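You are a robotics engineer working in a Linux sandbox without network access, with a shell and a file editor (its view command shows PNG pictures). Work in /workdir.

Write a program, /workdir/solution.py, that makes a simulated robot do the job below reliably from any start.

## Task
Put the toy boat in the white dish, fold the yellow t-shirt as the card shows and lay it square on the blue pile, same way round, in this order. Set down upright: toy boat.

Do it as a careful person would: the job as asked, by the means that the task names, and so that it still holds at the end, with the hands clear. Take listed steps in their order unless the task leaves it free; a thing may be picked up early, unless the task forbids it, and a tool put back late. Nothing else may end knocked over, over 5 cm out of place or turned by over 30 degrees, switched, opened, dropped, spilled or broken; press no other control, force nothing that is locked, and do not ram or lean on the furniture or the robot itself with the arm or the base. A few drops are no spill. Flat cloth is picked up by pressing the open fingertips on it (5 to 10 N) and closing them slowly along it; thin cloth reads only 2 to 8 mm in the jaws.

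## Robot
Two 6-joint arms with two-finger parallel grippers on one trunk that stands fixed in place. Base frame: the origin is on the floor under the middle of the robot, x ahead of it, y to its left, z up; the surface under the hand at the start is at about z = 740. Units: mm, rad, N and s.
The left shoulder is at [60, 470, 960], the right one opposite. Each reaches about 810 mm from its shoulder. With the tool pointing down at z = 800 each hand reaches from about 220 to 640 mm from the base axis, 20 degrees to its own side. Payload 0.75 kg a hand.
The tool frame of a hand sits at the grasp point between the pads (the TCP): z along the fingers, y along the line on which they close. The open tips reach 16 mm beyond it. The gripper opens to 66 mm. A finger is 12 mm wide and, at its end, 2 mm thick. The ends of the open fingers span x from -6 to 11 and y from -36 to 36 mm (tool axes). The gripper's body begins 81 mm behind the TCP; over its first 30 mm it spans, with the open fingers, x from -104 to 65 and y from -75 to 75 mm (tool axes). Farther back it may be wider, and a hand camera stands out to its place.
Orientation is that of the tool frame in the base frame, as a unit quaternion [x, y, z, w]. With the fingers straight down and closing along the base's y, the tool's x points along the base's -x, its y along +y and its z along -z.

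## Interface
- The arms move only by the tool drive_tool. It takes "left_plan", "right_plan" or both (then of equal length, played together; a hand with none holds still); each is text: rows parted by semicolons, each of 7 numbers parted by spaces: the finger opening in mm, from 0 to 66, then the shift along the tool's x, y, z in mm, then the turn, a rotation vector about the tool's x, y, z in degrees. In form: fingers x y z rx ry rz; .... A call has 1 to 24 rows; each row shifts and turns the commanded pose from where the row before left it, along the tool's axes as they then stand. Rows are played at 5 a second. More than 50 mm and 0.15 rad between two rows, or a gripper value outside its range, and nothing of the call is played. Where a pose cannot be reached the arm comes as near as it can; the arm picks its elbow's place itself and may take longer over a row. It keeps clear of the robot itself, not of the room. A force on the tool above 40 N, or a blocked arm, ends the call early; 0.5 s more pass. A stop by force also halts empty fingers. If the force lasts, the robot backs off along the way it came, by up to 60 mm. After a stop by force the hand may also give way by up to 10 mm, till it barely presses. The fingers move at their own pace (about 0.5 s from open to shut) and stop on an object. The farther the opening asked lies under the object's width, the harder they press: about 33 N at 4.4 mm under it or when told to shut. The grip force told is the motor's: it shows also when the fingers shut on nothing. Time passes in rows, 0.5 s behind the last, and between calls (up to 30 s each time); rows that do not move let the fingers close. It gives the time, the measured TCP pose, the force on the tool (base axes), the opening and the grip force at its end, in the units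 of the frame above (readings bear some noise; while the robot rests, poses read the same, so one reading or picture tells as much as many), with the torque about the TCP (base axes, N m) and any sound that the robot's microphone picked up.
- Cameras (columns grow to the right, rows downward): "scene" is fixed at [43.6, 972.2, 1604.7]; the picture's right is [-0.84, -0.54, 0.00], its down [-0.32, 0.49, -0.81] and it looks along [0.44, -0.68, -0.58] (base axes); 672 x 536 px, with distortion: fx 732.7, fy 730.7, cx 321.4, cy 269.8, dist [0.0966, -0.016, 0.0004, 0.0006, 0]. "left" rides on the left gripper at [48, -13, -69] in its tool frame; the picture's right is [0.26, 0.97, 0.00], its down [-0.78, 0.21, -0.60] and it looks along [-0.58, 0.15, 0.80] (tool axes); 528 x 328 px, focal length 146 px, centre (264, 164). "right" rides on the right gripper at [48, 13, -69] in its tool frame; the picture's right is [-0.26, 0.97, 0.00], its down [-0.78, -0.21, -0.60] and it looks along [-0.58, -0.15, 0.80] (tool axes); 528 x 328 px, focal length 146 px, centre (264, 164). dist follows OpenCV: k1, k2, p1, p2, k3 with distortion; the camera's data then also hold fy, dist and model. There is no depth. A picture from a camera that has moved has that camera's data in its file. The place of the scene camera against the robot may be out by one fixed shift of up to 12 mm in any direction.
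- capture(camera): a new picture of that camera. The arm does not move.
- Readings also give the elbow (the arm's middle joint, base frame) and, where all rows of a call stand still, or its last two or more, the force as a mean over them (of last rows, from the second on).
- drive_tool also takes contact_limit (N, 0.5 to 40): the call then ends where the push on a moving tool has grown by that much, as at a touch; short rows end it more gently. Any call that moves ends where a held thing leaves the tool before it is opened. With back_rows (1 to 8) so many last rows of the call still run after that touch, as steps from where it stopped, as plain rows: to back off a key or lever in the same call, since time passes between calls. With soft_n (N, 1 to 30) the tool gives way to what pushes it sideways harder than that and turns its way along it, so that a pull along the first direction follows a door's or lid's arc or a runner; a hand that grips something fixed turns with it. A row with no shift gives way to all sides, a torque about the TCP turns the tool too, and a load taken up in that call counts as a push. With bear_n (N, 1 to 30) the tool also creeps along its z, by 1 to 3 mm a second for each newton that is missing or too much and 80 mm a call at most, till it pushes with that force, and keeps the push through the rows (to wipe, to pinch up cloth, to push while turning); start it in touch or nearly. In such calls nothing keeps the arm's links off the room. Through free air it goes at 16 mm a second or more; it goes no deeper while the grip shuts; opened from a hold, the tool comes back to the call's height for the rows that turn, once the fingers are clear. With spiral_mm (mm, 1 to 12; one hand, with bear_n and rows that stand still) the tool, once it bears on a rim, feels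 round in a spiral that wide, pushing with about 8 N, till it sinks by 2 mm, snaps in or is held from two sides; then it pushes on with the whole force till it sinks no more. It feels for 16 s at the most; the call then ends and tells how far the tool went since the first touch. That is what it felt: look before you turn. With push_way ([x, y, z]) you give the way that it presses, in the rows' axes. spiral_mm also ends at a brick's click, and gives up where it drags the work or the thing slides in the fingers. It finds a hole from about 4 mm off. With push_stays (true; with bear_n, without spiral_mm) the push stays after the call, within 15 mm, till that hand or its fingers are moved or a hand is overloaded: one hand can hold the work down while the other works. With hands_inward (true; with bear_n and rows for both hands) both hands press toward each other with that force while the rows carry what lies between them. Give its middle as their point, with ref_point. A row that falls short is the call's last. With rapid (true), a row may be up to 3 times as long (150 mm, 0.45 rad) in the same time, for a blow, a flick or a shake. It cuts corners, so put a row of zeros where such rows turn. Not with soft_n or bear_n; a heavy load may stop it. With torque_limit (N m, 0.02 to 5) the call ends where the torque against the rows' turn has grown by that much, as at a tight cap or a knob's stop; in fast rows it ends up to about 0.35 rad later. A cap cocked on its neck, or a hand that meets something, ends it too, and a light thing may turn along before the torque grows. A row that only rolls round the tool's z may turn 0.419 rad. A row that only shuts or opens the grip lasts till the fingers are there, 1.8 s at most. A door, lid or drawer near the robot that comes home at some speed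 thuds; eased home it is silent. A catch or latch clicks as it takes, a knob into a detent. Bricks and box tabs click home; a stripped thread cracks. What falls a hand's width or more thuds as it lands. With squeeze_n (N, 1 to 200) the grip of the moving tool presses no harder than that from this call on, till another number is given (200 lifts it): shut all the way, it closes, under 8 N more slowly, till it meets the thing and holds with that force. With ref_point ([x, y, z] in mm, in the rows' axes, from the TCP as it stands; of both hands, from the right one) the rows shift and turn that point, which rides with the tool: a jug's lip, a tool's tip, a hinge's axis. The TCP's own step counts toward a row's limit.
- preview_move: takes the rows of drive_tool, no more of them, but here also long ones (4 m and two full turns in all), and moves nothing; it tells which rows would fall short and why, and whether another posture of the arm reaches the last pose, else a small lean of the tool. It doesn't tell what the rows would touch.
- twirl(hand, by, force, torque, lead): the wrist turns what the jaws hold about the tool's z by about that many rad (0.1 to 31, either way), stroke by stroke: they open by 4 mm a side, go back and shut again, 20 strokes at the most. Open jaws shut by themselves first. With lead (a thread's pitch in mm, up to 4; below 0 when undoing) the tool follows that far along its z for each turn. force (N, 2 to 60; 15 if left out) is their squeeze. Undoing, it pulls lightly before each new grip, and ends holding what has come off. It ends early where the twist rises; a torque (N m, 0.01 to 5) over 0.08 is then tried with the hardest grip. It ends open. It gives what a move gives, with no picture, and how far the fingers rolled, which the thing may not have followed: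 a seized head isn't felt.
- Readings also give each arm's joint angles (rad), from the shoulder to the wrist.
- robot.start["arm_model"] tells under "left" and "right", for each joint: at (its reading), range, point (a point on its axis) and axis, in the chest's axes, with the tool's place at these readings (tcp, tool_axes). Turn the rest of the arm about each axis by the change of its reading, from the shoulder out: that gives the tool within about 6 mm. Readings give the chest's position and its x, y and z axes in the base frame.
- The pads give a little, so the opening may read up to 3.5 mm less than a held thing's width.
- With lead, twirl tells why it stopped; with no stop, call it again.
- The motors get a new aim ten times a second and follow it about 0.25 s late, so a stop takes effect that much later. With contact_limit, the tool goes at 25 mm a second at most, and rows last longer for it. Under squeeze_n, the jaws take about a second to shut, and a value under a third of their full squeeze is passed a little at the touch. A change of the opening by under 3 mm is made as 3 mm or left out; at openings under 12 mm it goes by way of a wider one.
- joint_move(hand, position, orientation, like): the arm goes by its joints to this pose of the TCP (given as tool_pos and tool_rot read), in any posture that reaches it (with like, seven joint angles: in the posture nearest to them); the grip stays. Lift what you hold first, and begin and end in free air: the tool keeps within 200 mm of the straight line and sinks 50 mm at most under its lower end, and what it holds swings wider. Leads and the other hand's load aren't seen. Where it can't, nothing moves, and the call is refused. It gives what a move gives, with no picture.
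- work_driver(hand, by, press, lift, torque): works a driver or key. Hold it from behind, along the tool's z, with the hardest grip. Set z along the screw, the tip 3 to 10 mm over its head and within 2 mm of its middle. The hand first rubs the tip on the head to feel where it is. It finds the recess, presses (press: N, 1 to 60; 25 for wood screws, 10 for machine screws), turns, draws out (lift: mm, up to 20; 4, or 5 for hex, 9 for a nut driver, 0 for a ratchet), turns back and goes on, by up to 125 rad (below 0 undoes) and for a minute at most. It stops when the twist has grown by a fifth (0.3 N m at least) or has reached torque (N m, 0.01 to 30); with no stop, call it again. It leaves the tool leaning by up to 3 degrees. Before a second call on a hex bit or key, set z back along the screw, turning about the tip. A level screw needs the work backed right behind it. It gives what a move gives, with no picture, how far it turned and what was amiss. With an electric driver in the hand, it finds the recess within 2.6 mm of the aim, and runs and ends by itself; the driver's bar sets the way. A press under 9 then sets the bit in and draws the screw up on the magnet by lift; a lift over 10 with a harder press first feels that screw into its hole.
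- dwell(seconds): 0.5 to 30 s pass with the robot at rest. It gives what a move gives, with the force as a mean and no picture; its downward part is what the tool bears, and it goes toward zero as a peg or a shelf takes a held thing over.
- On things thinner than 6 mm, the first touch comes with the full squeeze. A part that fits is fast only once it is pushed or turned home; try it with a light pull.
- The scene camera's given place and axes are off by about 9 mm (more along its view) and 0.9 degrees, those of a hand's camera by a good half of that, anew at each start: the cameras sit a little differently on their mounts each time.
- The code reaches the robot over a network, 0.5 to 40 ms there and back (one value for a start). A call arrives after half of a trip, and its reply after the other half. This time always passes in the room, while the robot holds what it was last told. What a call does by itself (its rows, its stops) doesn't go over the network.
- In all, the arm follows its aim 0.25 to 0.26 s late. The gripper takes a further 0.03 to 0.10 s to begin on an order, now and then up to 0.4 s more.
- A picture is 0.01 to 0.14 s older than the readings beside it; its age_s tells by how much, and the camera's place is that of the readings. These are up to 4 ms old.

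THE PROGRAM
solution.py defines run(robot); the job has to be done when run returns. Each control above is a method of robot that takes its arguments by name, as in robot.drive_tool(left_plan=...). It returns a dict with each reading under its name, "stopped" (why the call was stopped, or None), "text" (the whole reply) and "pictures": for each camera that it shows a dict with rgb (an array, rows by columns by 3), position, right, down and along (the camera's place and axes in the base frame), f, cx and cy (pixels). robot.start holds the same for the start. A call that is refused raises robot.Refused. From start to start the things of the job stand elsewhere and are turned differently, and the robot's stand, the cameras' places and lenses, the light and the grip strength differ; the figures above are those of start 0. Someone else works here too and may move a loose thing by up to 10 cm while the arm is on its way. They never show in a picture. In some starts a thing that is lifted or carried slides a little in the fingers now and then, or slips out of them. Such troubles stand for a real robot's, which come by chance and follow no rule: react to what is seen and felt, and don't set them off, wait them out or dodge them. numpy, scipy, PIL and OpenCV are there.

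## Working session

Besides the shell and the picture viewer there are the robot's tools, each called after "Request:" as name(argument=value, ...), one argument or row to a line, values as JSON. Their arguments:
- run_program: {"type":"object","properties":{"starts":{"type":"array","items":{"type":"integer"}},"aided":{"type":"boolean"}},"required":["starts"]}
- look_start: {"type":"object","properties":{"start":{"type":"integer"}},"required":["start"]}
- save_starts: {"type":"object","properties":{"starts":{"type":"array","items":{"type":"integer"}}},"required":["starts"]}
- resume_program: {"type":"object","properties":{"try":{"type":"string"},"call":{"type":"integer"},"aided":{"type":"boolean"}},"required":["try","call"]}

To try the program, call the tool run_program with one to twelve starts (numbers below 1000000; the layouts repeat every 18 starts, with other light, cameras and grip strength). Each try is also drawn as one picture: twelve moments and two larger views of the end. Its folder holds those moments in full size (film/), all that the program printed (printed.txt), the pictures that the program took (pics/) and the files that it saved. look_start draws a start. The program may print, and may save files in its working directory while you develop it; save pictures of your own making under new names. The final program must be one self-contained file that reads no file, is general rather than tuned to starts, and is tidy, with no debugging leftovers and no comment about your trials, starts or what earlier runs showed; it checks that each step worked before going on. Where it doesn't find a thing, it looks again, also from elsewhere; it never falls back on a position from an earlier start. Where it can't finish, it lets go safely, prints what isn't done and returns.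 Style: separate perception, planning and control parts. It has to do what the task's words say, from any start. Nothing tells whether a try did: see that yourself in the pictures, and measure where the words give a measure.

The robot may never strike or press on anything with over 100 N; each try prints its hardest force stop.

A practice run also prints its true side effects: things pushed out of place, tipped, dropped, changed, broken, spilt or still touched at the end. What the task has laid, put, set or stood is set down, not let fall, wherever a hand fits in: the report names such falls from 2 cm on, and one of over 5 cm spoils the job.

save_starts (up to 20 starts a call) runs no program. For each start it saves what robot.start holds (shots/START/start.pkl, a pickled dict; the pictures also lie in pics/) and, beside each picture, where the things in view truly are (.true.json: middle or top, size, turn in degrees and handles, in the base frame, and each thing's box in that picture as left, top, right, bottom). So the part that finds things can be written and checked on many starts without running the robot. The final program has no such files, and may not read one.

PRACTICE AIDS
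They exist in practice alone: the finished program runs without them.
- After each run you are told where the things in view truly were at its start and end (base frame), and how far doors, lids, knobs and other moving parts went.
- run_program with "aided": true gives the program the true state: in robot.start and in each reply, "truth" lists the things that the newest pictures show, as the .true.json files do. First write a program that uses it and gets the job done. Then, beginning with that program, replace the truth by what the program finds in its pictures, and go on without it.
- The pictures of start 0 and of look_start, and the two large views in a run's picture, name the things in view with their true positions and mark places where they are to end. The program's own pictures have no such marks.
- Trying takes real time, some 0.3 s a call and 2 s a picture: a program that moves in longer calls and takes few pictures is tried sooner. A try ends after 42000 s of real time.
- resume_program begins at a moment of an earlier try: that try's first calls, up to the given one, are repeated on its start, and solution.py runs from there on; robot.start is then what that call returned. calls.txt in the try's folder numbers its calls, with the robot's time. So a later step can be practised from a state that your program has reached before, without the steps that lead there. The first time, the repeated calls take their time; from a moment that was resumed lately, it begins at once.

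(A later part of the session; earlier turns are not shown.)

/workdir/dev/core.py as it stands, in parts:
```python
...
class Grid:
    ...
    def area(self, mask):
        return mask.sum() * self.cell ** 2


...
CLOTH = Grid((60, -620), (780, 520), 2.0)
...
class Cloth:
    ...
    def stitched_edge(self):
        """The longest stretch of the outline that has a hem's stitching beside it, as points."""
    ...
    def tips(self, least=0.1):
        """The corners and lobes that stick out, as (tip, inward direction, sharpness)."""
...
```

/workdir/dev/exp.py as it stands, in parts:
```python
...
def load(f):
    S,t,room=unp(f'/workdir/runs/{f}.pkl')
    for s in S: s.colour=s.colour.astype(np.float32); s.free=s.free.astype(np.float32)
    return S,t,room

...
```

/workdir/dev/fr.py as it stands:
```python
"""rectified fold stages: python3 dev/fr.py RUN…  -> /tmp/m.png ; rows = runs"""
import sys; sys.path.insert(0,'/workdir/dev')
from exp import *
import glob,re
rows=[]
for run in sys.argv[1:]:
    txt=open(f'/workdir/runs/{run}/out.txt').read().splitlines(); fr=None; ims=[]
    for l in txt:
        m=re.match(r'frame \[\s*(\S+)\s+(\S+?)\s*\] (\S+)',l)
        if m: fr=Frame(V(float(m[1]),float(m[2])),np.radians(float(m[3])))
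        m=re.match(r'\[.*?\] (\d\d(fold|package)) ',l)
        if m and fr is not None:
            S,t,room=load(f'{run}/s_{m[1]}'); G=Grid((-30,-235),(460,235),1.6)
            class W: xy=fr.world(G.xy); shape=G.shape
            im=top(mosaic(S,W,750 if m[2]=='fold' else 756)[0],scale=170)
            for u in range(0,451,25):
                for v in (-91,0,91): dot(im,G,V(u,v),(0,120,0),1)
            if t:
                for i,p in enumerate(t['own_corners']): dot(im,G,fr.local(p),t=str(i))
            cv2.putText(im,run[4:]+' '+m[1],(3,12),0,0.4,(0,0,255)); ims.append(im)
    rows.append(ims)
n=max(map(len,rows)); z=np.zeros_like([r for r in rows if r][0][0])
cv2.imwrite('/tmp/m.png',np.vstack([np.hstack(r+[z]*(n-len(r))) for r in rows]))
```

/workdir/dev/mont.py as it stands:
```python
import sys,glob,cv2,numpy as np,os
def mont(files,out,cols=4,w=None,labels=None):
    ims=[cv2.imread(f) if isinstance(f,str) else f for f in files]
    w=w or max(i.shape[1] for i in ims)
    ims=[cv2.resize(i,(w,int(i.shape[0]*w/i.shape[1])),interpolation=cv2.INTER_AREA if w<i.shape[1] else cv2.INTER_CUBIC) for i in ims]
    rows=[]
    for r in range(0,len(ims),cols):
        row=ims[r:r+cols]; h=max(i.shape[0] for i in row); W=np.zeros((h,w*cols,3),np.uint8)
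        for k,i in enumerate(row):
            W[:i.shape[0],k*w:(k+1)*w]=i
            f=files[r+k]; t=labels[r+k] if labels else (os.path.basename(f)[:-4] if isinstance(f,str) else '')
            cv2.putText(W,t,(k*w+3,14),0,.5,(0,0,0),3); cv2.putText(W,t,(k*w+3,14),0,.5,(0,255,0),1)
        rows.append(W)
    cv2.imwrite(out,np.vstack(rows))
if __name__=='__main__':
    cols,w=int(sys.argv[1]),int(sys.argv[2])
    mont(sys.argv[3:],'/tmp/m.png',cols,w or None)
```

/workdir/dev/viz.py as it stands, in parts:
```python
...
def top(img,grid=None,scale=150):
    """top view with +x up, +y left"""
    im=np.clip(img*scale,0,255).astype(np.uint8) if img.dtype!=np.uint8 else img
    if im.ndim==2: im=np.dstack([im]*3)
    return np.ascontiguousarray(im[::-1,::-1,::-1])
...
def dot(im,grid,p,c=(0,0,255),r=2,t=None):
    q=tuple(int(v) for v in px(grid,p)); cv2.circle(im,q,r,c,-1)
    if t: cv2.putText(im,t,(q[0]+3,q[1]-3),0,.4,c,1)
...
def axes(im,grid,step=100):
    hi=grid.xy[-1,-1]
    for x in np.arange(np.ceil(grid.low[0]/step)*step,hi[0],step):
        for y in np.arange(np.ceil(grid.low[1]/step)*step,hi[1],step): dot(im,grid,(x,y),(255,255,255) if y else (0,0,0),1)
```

View /tmp/m.png

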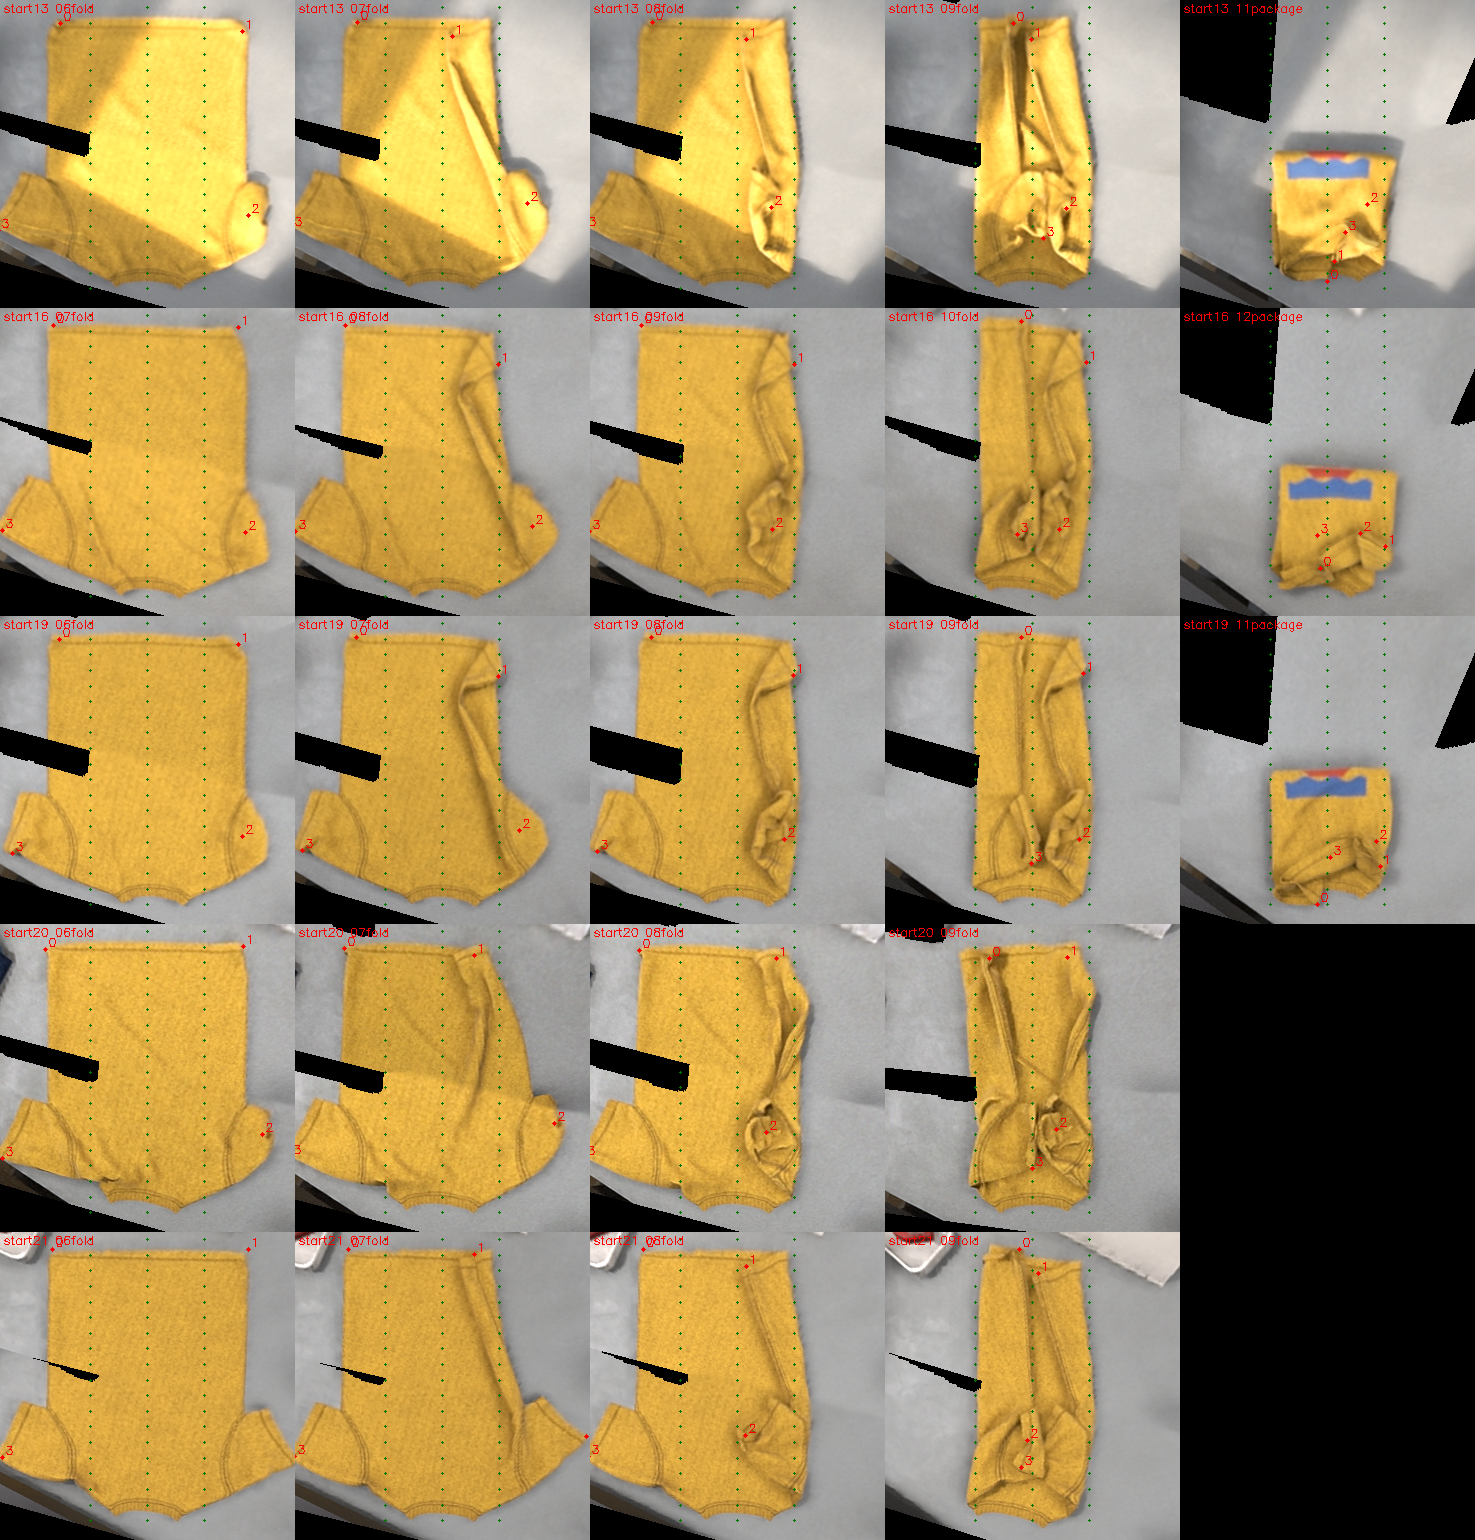

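```bash
cd /workdir && python3 dev/fr.py 030_start26 030_start29 030_start32 030_start35 030_start24 030_start27 030_start39 >/dev/null
```

```text
(no output)
```

View /tmp/m.png

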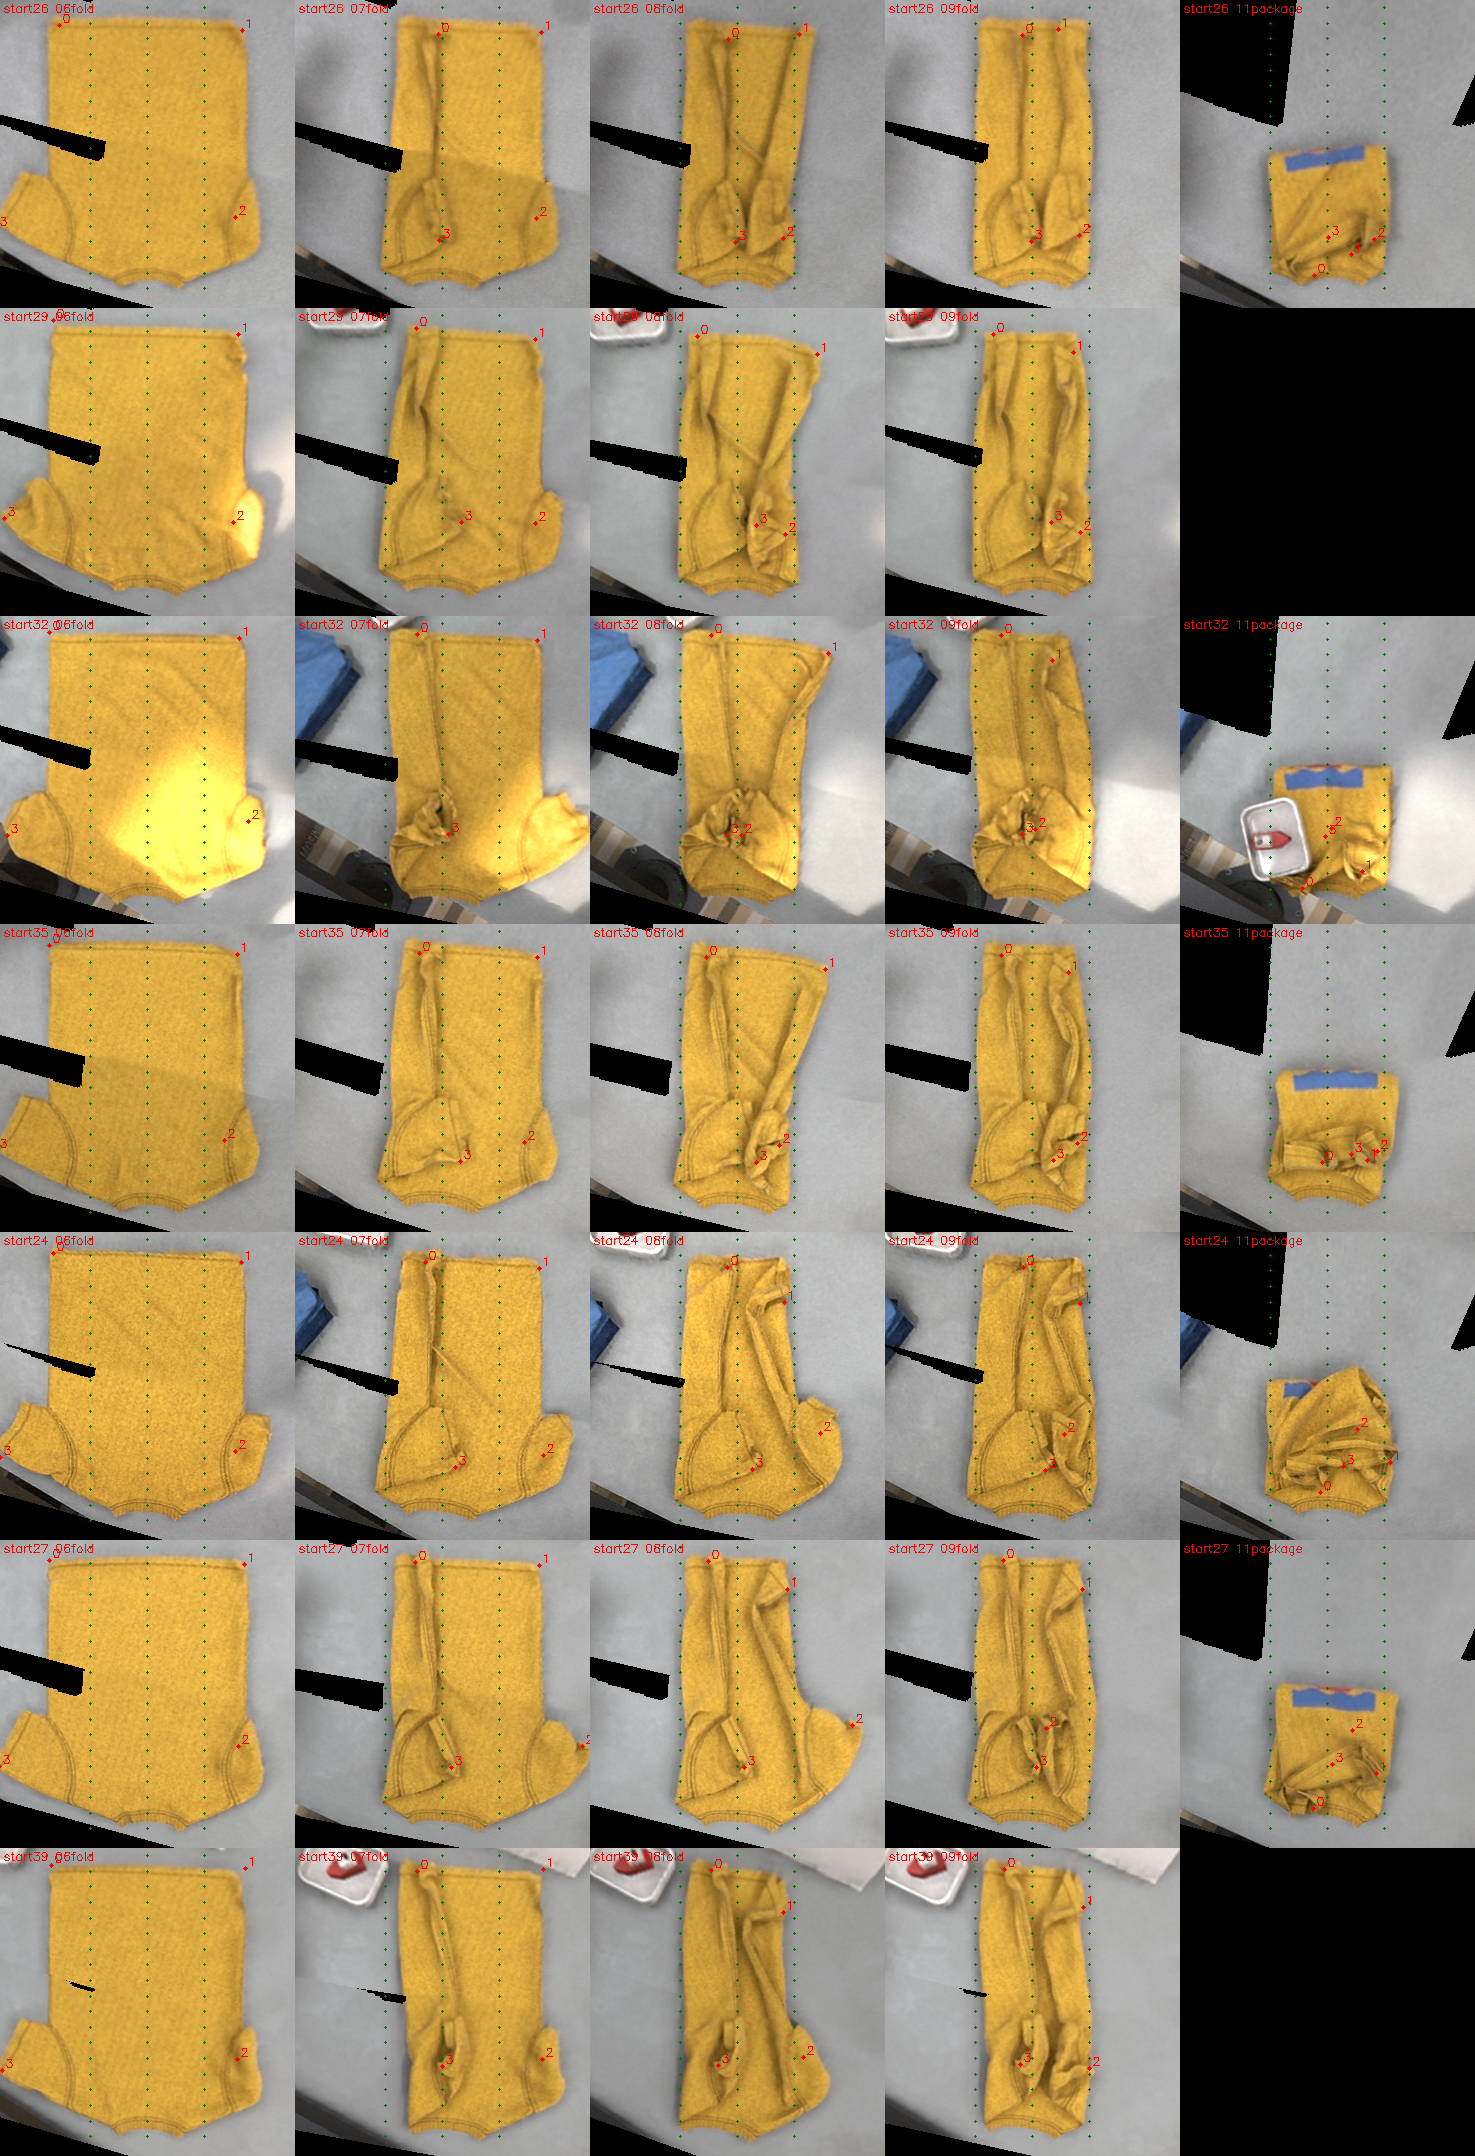

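```bash
cd /workdir && cat dev/mm.py; python3 - <<'E'
import cv2,numpy as np,glob
fs=['031_start49/v_10hemdown','031_start49/v_27hemdown','031_start47/v_10hemdown','031_start43/v_10hemdown']
a=[cv2.resize(cv2.imread(f'/workdir/runs/{f}.png')[150:370,230:490],None,fx=2.2,fy=2.2,interpolation=cv2.INTER_CUBIC) for f in fs]
fs=['031_start49/m_11package','031_start49/m_28package','031_start47/m_11package','031_start43/m_11package']
b=[cv2.resize(cv2.imread(f'/workdir/runs/{f}.png')[110:330,270:530],None,fx=2.2,fy=2.2,interpolation=cv2.INTER_CUBIC) for f in fs]
cv2.imwrite('/tmp/m.png',np.vstack([np.hstack(a),np.hstack(b)]))
E
grep -A4 "^hem \[" runs/031_start49/out.txt runs/031_start47/out.txt runs/031_start43/out.txt | cut -c1-330
```

```text
import sys,cv2,glob,os
sys.path.insert(0,'/workdir/dev')
from mont import mont
cols,w,x0=int(sys.argv[1]),int(sys.argv[2]),int(sys.argv[3]); fs=[];ims=[]
for a in sys.argv[4:]:
    for f in sorted(glob.glob('/workdir/runs/'+a),key=lambda f:(os.path.dirname(f),os.path.getmtime(f))):
        im=cv2.imread(f); n=os.path.basename(f)
        im=im[:,x0:] if n.startswith('m_') else im[100:480,250:672] if n.startswith('v_') else im
        ims.append(im); fs.append(f.split('runs/')[1].replace('start','s').replace('.png',''))
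mont(ims,'/tmp/m.png',cols,w,fs)
runs/031_start49/out.txt:hem [416.6  48.6] [415.6 -72.4]
runs/031_start49/out.txt-  shut 1.5 ('left', 2.8, 23.1, array([591.1,  22.5, 740. ]), array([ 3. , -7.5, 10. ]), -43, 41) ('right', 1.9, 10.9, array([ 647.3, -100. ,  740. ]), array([ 2.8,  8.3, 10.3]), 53, 41) 
runs/031_start49/out.txt-[185 t=223.5 r=1752] hemdown [[335.0, -140.0, 778.0], [388.0, -228.0, 763.0], [403.0, -191.0, 747.0], [348.0, -198.0, 771.0]] [269.0, -219.0, 742.0] [ 297.8 -127.3  776.6] [ 398.2 -234.4  784.8] [2.8, 1.8]
runs/031_start49/out.txt-package Box(centre=array([ 372.3, -165. ]), yaw=np.float64(0.5118516036612895), size=array([238.4, 206.9])) 1.8 [array([210.4,  65.1]), array([237.6, -67.4])]
runs/031_start49/out.txt-[194 t=232.2 r=1777] 11package [[334.0, -139.0, 779.0], [392.0, -227.0, 763.0], [403.0, -191.0, 747.0], [348.0, -198.0, 771.0]] [269.0, -219.0, 742.0] 801.0
--
runs/031_start49/out.txt:hem [409.8  58. ] [410. -68.]
runs/031_start49/out.txt-  shut 1.5 ('left', 0.0, 24.2, array([572.5,  44.6, 740. ]), array([ 1.1, -7.5,  9.9]), -42, 38) ('right', 3.5, 18.8, array([634.5, -79.5, 740. ]), array([3.3, 7.2, 9.2]), 54, 38) 
runs/031_start49/out.txt-  shut 7.3 ('left', 4.5, 6.8, array([567.2,  35.5, 740. ]), array([  1.4, -12.1,  10.1]), -43, 41) FIRM
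runs/031_start49/out.txt-[441 t=546.5 r=5779] hemdown [[353.0, -107.0, 780.0], [356.0, -158.0, 793.0], [393.0, -145.0, 753.0], [297.0, -96.0, 749.0]] [268.0, -184.0, 742.0] [ 309.8 -101.5  776.2] [ 400.9 -209.9  787.1] [4.1, 3.4]
runs/031_start49/out.txt-package Box(centre=array([ 368.2, -156.5]), yaw=np.float64(0.28094421262926433), size=array([224.6, 210.1])) -12.5 [array([217. ,  49.9]), array([ 206.4, -107.9])]
--
runs/031_start47/out.txt:hem [418.6  50.6] [407.6 -71.1]
runs/031_start47/out.txt-  shut 1.5 ('left', 2.7, 20.2, array([573.5,  24.1, 740. ]), array([ 3. , -8. ,  6.9]), -37, 41) ('right', 3.4, 9.4, array([635.2, -97.1, 740. ]), array([4.3, 4.9, 6.9]), 59, 38) 
runs/031_start47/out.txt-[196 t=250.7 r=1874] hemdown [[342.0, -199.0, 795.0], [368.0, -230.0, 808.0], [416.0, -219.0, 752.0], [330.0, -188.0, 750.0]] [278.0, -222.0, 742.0] [ 302.9 -157.4  778.2] [ 414.  -245.8  784.8] [2.7, 3.0]
runs/031_start47/out.txt-package Box(centre=array([ 375.8, -202. ]), yaw=np.float64(0.43021135250689846), size=array([220.7, 203.3])) -9.1 [array([219.8,  43.4]), array([ 202.7, -103.8])]
runs/031_start47/out.txt-[205 t=260.3 r=1936] 11package [[317.0, -224.0, 769.0], [359.0, -245.0, 795.0], [418.0, -217.0, 750.0], [332.0, -190.0, 750.0]] [278.0, -222.0, 742.0] 800.0
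--
runs/031_start47/out.txt:hem [424.4  60.5] [412.7 -65.5]
runs/031_start47/out.txt-  shut 1.6 ('left', 2.3, 22.2, array([569.6,  24.4, 740. ]), array([ 2.1, -9.8,  7.6]), -25, 45) ('right', 3.0, 30.1, array([ 629.1, -100.8,  740. ]), array([5.4, 3.9, 6. ]), 56, 31) 
runs/031_start47/out.txt-[610 t=794.7 r=7913] hemdown [[334.0, -157.0, 789.0], [357.0, -202.0, 803.0], [376.0, -192.0, 749.0], [315.0, -184.0, 749.0]] [262.0, -224.0, 742.0] [ 287.8 -141.9  778. ] [ 392.5 -241.4  787. ] [2.3, 3.0]
runs/031_start47/out.txt-package Box(centre=array([ 354.8, -188.9]), yaw=np.float64(0.49070382881131935), size=array([223.4, 183.6])) -2.6 [array([214.6,  53.9]), array([213. , -71.5])]
runs/031_start47/out.txt-[619 t=804.3 r=7939] 38package [[327.0, -162.0, 791.0], [340.0, -211.0, 791.0], [377.0, -192.0, 747.0], [318.0, -186.0, 749.0]] [262.0, -224.0, 742.0] 801.0
--
runs/031_start43/out.txt:hem [416.5  55.9] [414.  -64.6]
runs/031_start43/out.txt-  shut 1.6 ('left', 2.7, 20.6, array([595.4,  23. , 740. ]), array([ 2.8, -7.7,  7.2]), -46, 41) ('right', 2.9, 7.7, array([ 644.9, -101.6,  740. ]), array([ 2.5,  5.4, 10. ]), 51, 38) 
runs/031_start43/out.txt-[172 t=210.3 r=1709] hemdown [[342.0, -154.0, 788.0], [352.0, -179.0, 795.0], [378.0, -214.0, 760.0], [334.0, -203.0, 748.0]] [263.0, -198.0, 742.0] [ 298.3 -115.7  778.1] [ 393.  -225.3  784.1] [2.6, 2.2]
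runs/031_start43/out.txt-package Box(centre=array([ 365.4, -158.1]), yaw=np.float64(0.36816559185360304), size=array([224.2, 189.2])) -3.8 [array([215.3,  53.5]), array([220.1, -71.2])]
runs/031_start43/out.txt-[181 t=219.9 r=1746] 11package [[322.0, -163.0, 783.0], [332.0, -186.0, 790.0], [381.0, -213.0, 763.0], [335.0, -203.0, 748.0]] [263.0, -197.0, 742.0] 804.0
```

View /tmp/m.png

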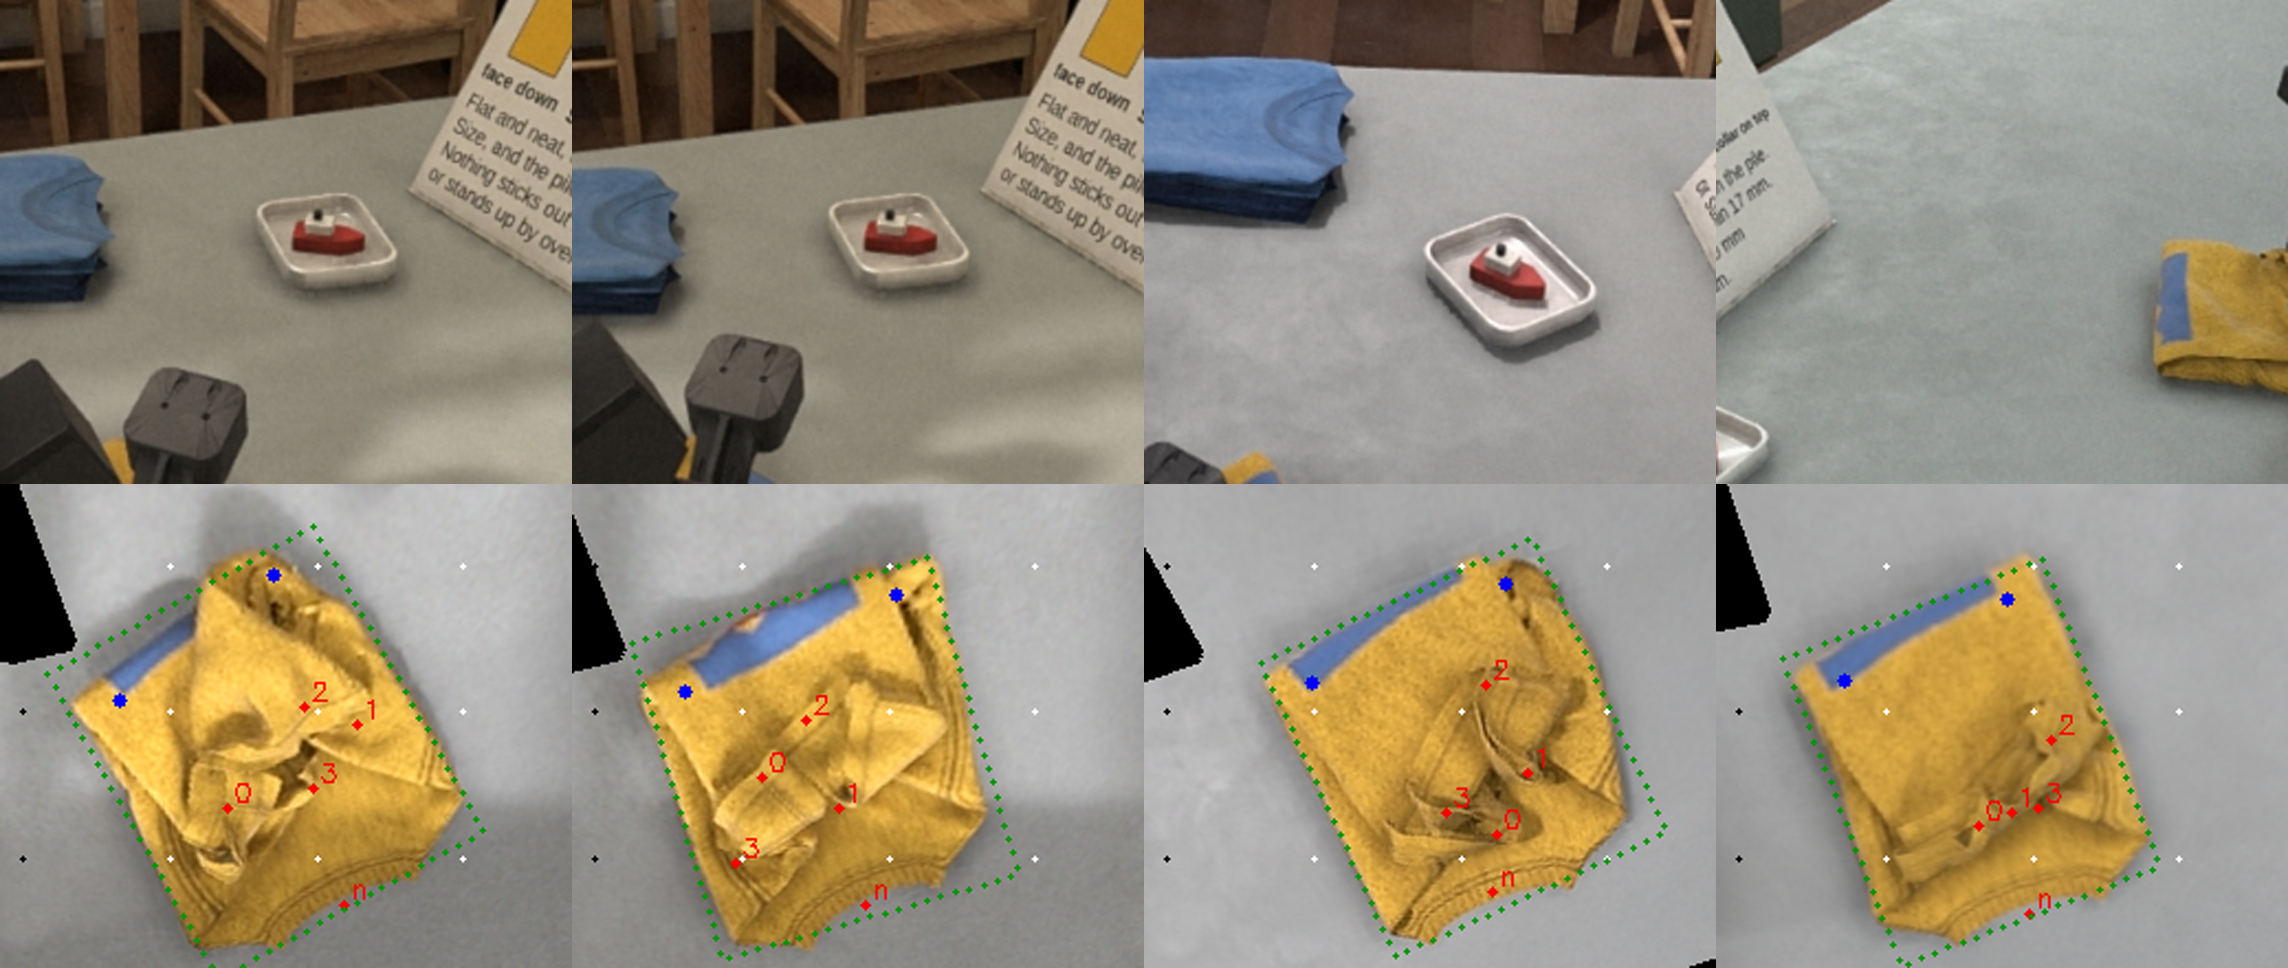

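```bash
cd /workdir && python3 - <<'E'
import re,glob
for f in sorted(glob.glob('runs/0[23][019]_*/out.txt')):
    if '/020' in f or '/021' in f: continue
    L=open(f).read().splitlines()
    for i,l in enumerate(L):
        if 'hemdown' in l:
            j=i-1; sh=[]
            while L[j].startswith('  shut'): sh.append(re.findall(r"'(left|right)', ([\d.]+)",L[j])); j-=1
            m=re.search(r'size=array\(\[(.*?)\]\)\) (\S+)',L[i+1])
            print(f[5:16],sh[::-1],l[l.rfind('['):],m and m.groups())
E
grep -h -E "stretch [0-9]|stretch \[|again" runs/031_*/out.txt | sed -E 's/.*stretch \[.*(\[[0-9., ]+\])$/END \1\n/; s/ +stretch //' | awk '/END|again/{print; next} NF==2{printf "%d:%d ",$1,$1-$2}'
```

```text
029_start12 [[('left', '0.0'), ('right', '4.7')], [('left', '2.5')]] [2.5, 4.7] ('203.9, 204.1', '-3.4')
029_start13 [[('left', '3.0'), ('right', '4.2')]] [3.0, 3.4] ('203.6, 188.5', '-3.0')
029_start15 [[('left', '2.1'), ('right', '8.4')]] [1.9, 4.6] ('209.4, 192.9', '-20.5')
029_start16 [[('left', '2.7'), ('right', '3.8')]] [2.7, 3.4] ('198. , 186.9', '-4.7')
029_start17 [[('left', '3.6'), ('right', '3.2')]] [3.2, 3.2] ('220.9, 216.8', '-6.2')
029_start18 [[('left', '2.2'), ('right', '3.1')]] [2.2, 3.1] ('222. , 200.1', '-5.9')
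029_start19 [[('left', '2.5'), ('right', '8.6')]] [2.2, 3.6] ('214.4, 189.6', '-0.7')
029_start23 [[('left', '2.1'), ('right', '3.0')]] [1.8, 3.0] ('217.5, 206.6', '-9.6')
030_start24 [[('left', '3.5'), ('right', '3.0')]] [3.2, 3.0] ('225.9, 199.8', '0.2')
030_start25 [[('left', '2.2'), ('right', '3.1')]] [1.9, 3.1] ('216.8, 186.5', '-5.8')
030_start26 [[('left', '2.5'), ('right', '2.3')]] [2.3, 2.1] ('215.1, 188.4', '0.3')
030_start27 [[('left', '2.6'), ('right', '4.4')]] [2.6, 4.4] ('212.4, 192.1', '-7.9')
030_start28 [[('left', '0.0'), ('right', '9.0')], [('left', '3.5')]] [3.5, 4.3] ('207.3, 189.4', '-2.4')
030_start32 [[('left', '10.0'), ('right', '3.0')]] [8.8, 3.0] ('206.1, 185.1', '0.3')
030_start35 [[('left', '0.0'), ('right', '4.4')], [('left', '1.3')]] [1.2, 4.3] ('211.6, 191.8', '-7.8')
031_start36 [[('left', '2.9'), ('right', '3.4')]] [2.7, 3.4] ('222.8, 194.5', '-4.5')
031_start36 [[('left', '8.5'), ('right', '3.4')]] [2.2, 2.7] ('221.4, 179.2', '-6.4')
031_start37 [[('left', '2.7'), ('right', '2.0')]] [2.7, 2.0] ('224.1, 188.2', '-0.6')
031_start38 [[('left', '2.3'), ('right', '2.3')]] [2.3, 2.0] ('224.1, 190.5', '1.5')
031_start38 [[('left', '2.7'), ('right', '4.3')]] [2.7, 3.5] ('225.3, 184.2', '-4.1')
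031_start41 [[('left', '2.9'), ('right', '2.5')]] [2.5, 2.5] ('220.1, 177.9', '-0.3')
031_start43 [[('left', '2.7'), ('right', '2.9')]] [2.6, 2.2] ('224.2, 189.2', '-3.8')
031_start47 [[('left', '2.7'), ('right', '3.4')]] [2.7, 3.0] ('220.7, 203.3', '-9.1')
031_start47 [[('left', '2.3'), ('right', '3.0')]] [2.3, 3.0] ('223.4, 183.6', '-2.6')
031_start48 [[('left', '2.4'), ('right', '2.9')]] [2.4, 2.2] ('222.1, 184.6', '-4.5')
031_start49 [[('left', '2.8'), ('right', '1.9')]] [2.8, 1.8] ('238.4, 206.9', '1.8')
031_start49 [[('left', '0.0'), ('right', '3.5')], [('left', '4.5')]] [4.1, 3.4] ('224.6, 210.1', '-12.5')
031_start50 [[('left', '2.0'), ('right', '3.1')]] [2.0, 3.1] ('222.4, 187.8', '-2.1')
031_start53 [[('left', '2.0'), ('right', '3.3')]] [1.7, 3.0] ('220. , 188.6', '-6.6')
031_start58 [[('left', '2.8'), ('right', '2.5')]] [2.5, 2.3] ('222.4, 212.1', '-0.5')
031_start58 [[('left', '2.1'), ('right', '3.0')]] [2.1, 2.8] ('213.2, 181.7', '0.3')
Trying again: the fingers missed the boat
Trying again: the fingers missed the boat
Trying again: the fingers missed the boat
302:13 332:12 362:10 392:13 422:13 452:20 482:32 512:47 END [2.5, 3.6]
Folding the shirt again: its edges are not on the pile's
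302:7 332:9 362:7 392:10 422:10 452:12 482:20 512:26 542:42 572:56 END [2.5, 3.4]
355:9 385:13 415:26 445:41 475:55 END [3.2, 2.0]
412:9 442:11 472:12 502:21 532:27 562:34 END [3.8, 2.3]
302:14 332:20 362:31 392:44 END [3.1, 2.5]
418:6 448:10 478:19 508:33 538:49 END [4.0, 2.9]
302:9 332:8 362:9 392:9 422:10 452:14 482:24 512:38 542:54 END [2.0, 2.4]
Folding the shirt again: its edges are not on the pile's
302:10 332:6 362:13 392:18 422:30 452:44 END [3.7, 3.4]
302:6 332:19 362:34 392:53 END [2.7, 2.7]
323:10 353:11 383:14 413:23 443:36 473:53 END [3.1, 3.1]
328:7 358:7 388:17 418:26 448:39 478:55 END [3.1, 2.7]
306:2 336:6 366:5 396:11 426:22 Looking at the shirt again: the cloth slipped or the move was cut short
302:8 332:9 362:10 392:14 422:25 452:34 482:50 END [1.7, 3.7]
399:6 429:15 459:26 489:43 END [3.4, 2.4]
373:5 403:9 433:19 463:29 493:39 523:57 END [2.4, 4.1]
302:7 332:9 362:9 392:8 422:8 452:10 482:18 512:34 542:48 END [3.1, 3.1]
Folding the shirt again: its edges are not on the pile's
302:7 332:6 362:6 392:8 422:15 452:29 482:44 END [3.9, 4.7]
448:4 478:8 508:15 538:25 568:39 END [3.1, 4.3]
372:8 402:17 432:28 462:43 END [3.1, 3.1]
302:10 332:14 362:12 392:13 422:11 452:13 482:19 512:30 542:43 END [1.8, 2.5]
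Folding the shirt again: its edges are not on the pile's
302:11 332:8 362:10 392:24 422:39 452:58 END [2.2, 2.9]
403:4 433:8 463:8 493:8 523:7 553:10 583:6 END [2.2, 1.1]
302:20 332:33 362:38 392:58 END [2.2, 3.2]
364:7 394:14 424:28 454:41 484:59 END [2.2, 3.6]
400:13 430:26 460:40 490:61 END [2.2, 3.6]
373:9 403:22 433:39 Looking at the shirt again: the cloth slipped or the move was cut short
302:24 332:40 362:49 END [4.0, 2.9]
371:3 401:5 431:5 461:13 491:27 521:43 END [2.9, 2.9]
355:10 385:12 415:18 445:19 475:33 Looking at the shirt again: the cloth slipped or the move was cut short
302:11 332:8 362:7 392:10 422:16 452:24 482:37 512:52 END [2.2, 1.8]
302:10 332:12 362:11 392:13 422:12 452:17 482:24 512:39 542:54 END [2.2, 2.2]
302:14 332:13 362:12 392:11 422:14 452:11 482:16 512:30 542:41 572:59 END [1.9, 3.4]
Folding the shirt again: its edges are not on the pile's
302:6 332:9 362:13 392:13 422:23 452:39 482:54 END [4.6, 2.7]
346:13 376:17 406:27 436:41 466:57 END [4.2, 2.3]
389:12 419:27 449:41 479:59 END [2.7, 3.4]
387:14 417:27 447:45 END [6.5, 3.0]
392:11 422:13 452:21 482:33 512:47 END [2.7, 5.3]
399:11 429:13 459:16 489:30 519:46 END [3.8, 1.9]
303:8 333:11 363:18 393:29 423:40 453:55 END [0.8, 2.7]
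Looking at the shirt again: the cloth slipped or the move was cut short
302:10 332:11 362:11 392:9 422:13 452:17 482:24 512:39 542:55 END [2.1, 3.4]
Folding the shirt again: its collar doesn't show in the middle
302:7 332:7 362:11 392:21 422:38 452:58 END [4.6, 2.2]
417:11 447:17 477:27 507:45 END [2.0, 3.8]
423:6 453:12 483:22 513:36 543:53 END [1.5, 4.1]
435:11 465:18 495:29 525:44 END [2.4, 3.6]
453:5 483:12 513:22 543:38 573:55 END [2.5, 4.3]
374:14 404:22 434:36 464:53 END [2.9, 2.7]
440:9 470:12 500:21 530:32 560:47 END [3.4, 2.2]
325:4 355:6 385:13 415:24 445:39 Looking at the shirt again: the cloth slipped or the move was cut short
302:6 332:15 362:28 Looking at the shirt again: the cloth slipped or the move was cut short
302:13 332:13 362:13 392:13 422:10 452:11 482:18 512:25 542:38 572:56 END [2.4, 4.3]
Folding the shirt again: its collar doesn't show in the middle
302:12 332:15 362:20 392:27 422:42 452:59 END [4.1, 4.0]
406:11 436:11 466:17 496:22 526:33 556:45 END [2.4, 2.9]
427:10 457:11 487:20 517:35 547:52 END [2.9, 2.1]
302:-1 332:2 362:3 392:2 422:7 452:16 482:32 512:47 END [2.3, 4.7]
302:9 332:9 362:10 392:9 422:8 452:11 482:16 512:26 542:39 572:53 END [2.0, 4.6]
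302:13 332:13 362:11 392:13 422:15 452:19 482:27 512:37 542:50 END [2.4, 2.9]
Folding the shirt again: a move would leave the arms' reach
302:6 332:5 362:3 392:7 422:13 452:21 482:34 512:49 END [3.0, 2.5]
Folding the shirt again: it is not the size of the others
302:15 332:26 362:41 392:60 END [2.8, 3.0]
345:8 375:7 405:13 435:22 465:34 495:50 END [4.1, 3.0]
412:5 442:11 472:18 502:28 532:42 562:59 END [4.4, 2.3]
378:4 408:6 438:5 468:9 498:19 528:32 558:49 END [2.1, 3.2]
```

```bash
cd /workdir/dev && cat t31.py t33.py; cat viz.py | head -40; cat o.sh; cat t14.py
```

```text
"""cache Cloth for all tips/hem states"""
from exp import *
import glob,re,ast
out=pickle.load(open('states.pkl','rb')) if os.path.exists('states.pkl') else {}
for d in sorted(glob.glob('../runs/02[89]_*')+glob.glob('../runs/0[3-9]*_*')):
    if not os.path.exists(d+'/out.txt'): continue
    prev=None; run=os.path.basename(d)
    for l in open(d+'/out.txt'):
        m=re.match(r'\[\d+ t=.*?\] (\d\d)?(tips|hem|flat|stretch) (\[\[.*?\]\]) (\[.*?\])(.*)',l)
        if l.startswith('Looking') or l.startswith('Folding'): prev='mishap'
        if not m: continue
        if m[2]=='stretch':
            tips=[np.array(x.split(),float) for x in re.findall(r'\[([^\],]*)\]',m[5])[:2]]; prev=norm(tips[0]-tips[1])
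        elif not m[1]: prev='laid'
        else:
            key=f'{run}/s_{m[1]}{m[2]}'
            if key not in out:
                S,t,room=load(key); cl=Cloth(S,room,745.); pic=np.clip(mosaic(S,CLOTH,745.)[0]*170,0,255).astype(np.uint8); del cl.shots
                out[key]=(cl,t,room,prev,pic)
pickle.dump(out,open('states.pkl','wb')); print(len(out))
from exp import *
from mont import mont
import io,contextlib
def hw(cl,room):
    f=cl.fitted_hem() or cl.stitched_hem()
    try: g=hem_grasps(cl,room,f,False); return int(norm(g['left'].point-g['right'].point))
    except Exception: return ''
D=pickle.load(open('states.pkl','rb')); ims=[];ns=[]
for k,(cl,t,room,prev,pic) in D.items():
    if k.endswith('flat') or (sys.argv[1]=='first')!=(prev is None): continue
    K=np.array(t['own_corners']+[t['neck']])[:,:2]
    if k.endswith('hem') and norm(K[0]-K[1])>290: continue
    with contextlib.redirect_stdout(io.StringIO()): g=plan_sleeve_grasps(cl,room,direction(0.56 if prev=='laid' else plan_open_lay(room).yaw),lambda:0)
    im=top(pic/170.,scale=170); lab=''
    for p in cl.stitched_edge(): dot(im,CLOTH,p,(0,150,0),1)
    for p,_,s in cl.tips(0.06): dot(im,CLOTH,p,(255,0,0),2)
    for h in g or ():
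        dot(im,CLOTH,g[h].point,(255,0,255),5); d=norm(K-g[h].point); lab+=' %s%d'%('HHSSN'[d.argmin()],d.min())
    for i,p in enumerate(K): dot(im,CLOTH,p,r=1,t='HHSSn'[i])
    ims.append(im[50:310,170:520]); ns.append(k[1:].replace('_start','s').replace('/s_',' ')[:9]+' %d'%(CLOTH.area(cl.mask)/1000)+lab); print(ns[-1],str(prev)[:3],'hem',int(norm(K[0]-K[1])),'F'*bool(cl.fitted_hem()),'S'*bool(cl.stitched_hem()), hw(cl,room))
mont(ims,'/tmp/m.png',7,285,ns)
from core import *
def top(img,grid=None,scale=150):
    """top view with +x up, +y left"""
    im=np.clip(img*scale,0,255).astype(np.uint8) if img.dtype!=np.uint8 else img
    if im.ndim==2: im=np.dstack([im]*3)
    return np.ascontiguousarray(im[::-1,::-1,::-1])
def px(grid,p):
    i=(np.asarray(p,float)[...,:2]-grid.low)/grid.cell
    return np.round(np.stack([grid.shape[1]-1-i[...,1],grid.shape[0]-1-i[...,0]],-1)).astype(np.int32)
def poly(im,grid,pts,c=(0,255,0),closed=True): cv2.polylines(im,[px(grid,pts)],closed,c,1,cv2.LINE_AA)
def dot(im,grid,p,c=(0,0,255),r=2,t=None):
    q=tuple(int(v) for v in px(grid,p)); cv2.circle(im,q,r,c,-1)
    if t: cv2.putText(im,t,(q[0]+3,q[1]-3),0,.4,c,1)
def box(t): return np.array(t['centre'][:2])+turned(np.array([[1,1],[1,-1],[-1,-1],[-1,1]])*np.array(t['size'][:2])/2,np.radians(t['yaw']))
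def axes(im,grid,step=100):
    hi=grid.xy[-1,-1]
    for x in np.arange(np.ceil(grid.low[0]/step)*step,hi[0],step):
        for y in np.arange(np.ceil(grid.low[1]/step)*step,hi[1],step): dot(im,grid,(x,y),(255,255,255) if y else (0,0,0),1)
#!/bin/bash
for d in "$@"; do echo "== $d"; sed 's/array//g; s/np.float64//g; s/[()]//g; s/  */ /g' /workdir/runs/$d/out.txt | cut -c1-${W:-230} | grep -v "${X:-^boat\|^grip\|^down}"; done
from mock import *
rng=np.random.default_rng(int(sys.argv[1]) if len(sys.argv)>1 else 0)
for s,room in {n%18:r for n,r in sorted(pickle.load(open('rooms2.pkl','rb')).items())}.items():
    R,B,C=bench(room); o=io.StringIO(); err=''; t0=time.time(); DBG.variant=s%3; DBG.lift_first=s%2; DBG.R=R; R.truth={}
    with contextlib.redirect_stdout(o):
        try:
            S=Spreader(B,C); f=S.flat
            hf=Frame(np.array([720.,-150])+rng.normal(0,15,2),np.pi+rng.normal(0,0.2))
            S.lay_flat(plan_hem_grasps(fake(hf.world(SHIRT_FOOTPRINT)),room,hf,True)) if takeable(room,plan_hem_grasps(fake(hf.world(SHIRT_FOOTPRINT)),room,hf,True)) else print('nolay again')
            f=Frame(f.centre+rng.normal(0,8,2)+(8,-12),f.yaw+rng.normal(0.03,0.03))
            F=Folder(B,C,f)
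            def look(outline):
                F.view(90); F.view(340)
                F.cloth=fake(F.frame.world(SHIRT_FOOTPRINT if outline is not STRIP_OUTLINE else [(0,93),(432,80),(432,-80),(0,-93),(100,-115),(150,-93)][:4]))
            F.look=look; F.sides(); F.trim(); F.hem(); f=F.frame
            box=Box(f.world((112,0)),f.yaw,V(222,182)); c=fake(box.corners()); c.shots=[]; C0=core.Cloth; core.Cloth=lambda *a: c
            pk=F.package(); core.Cloth=C0
            K=Stacker(B,C); K.find_pile=lambda covered=0: K.view(B.room.pile); K.turn_over(*pk); K.view(B.room.pile)
            d=B.room.pile.local(K.home.centre)[1] if K.home else 0
            p=B.room.pile; core.yellow_mask=lambda *a,it=iter([CLOTH.fill(p.corners())]): next(it,np.zeros(CLOTH.shape,bool))
            K.clear(); K.return_pile(); B.withdraw()
            err=' off %.0f'%d+''.join(l for l in o.getvalue().splitlines() if 'again' in l)
        except Exception as e: err=' '.join(l.split(', in ')[-1] for l in traceback.format_exc().splitlines() if ', in ' in l)+repr(e)+o.getvalue()[-200:]
    print(s,f.centre,round(np.degrees(f.yaw)),'t %.0f held %.0f near %.0f'%(R.t,R.held,min([hand_gap(*p.values()) for p in R.trace]+[999])),round(time.time()-t0,1),err)
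```

```bash
cd /workdir/dev && cat > t50.py <<'E'
from exp import *
from mont import mont
import re
D=pickle.load(open('states.pkl','rb')); ims=[];ns=[]
for k,(cl,t,room,prev,pic) in D.items():
    if not re.search(sys.argv[1],k) or k.endswith('flat') or int(k.split('/s_')[1][:2])<int(sys.argv[2]): continue
    K=np.array(t['own_corners']+[t['neck']])[:,:2]
    im=top(pic/170.,scale=170)
    for p in cl.stitched_edge(): dot(im,CLOTH,p,(0,150,0),1)
    for p,_,s in cl.tips(0.06): dot(im,CLOTH,p,(255,0,0),2)
    for i,p in enumerate(K): dot(im,CLOTH,p,r=1,t='HHSSn'[i])
    axes(im,CLOTH)
    ims.append(im[50:310,170:520]); ns.append(k[1:].replace('_start','s').replace('/s_',' ')[:10]+' %d'%(CLOTH.area(cl.mask)/1000)+' '+str(prev)[:3])
mont(ims,'/tmp/m.png',8,280,ns)
E
python3 t31.py; python3 t50.py '^031' 7
```

```text
248
```

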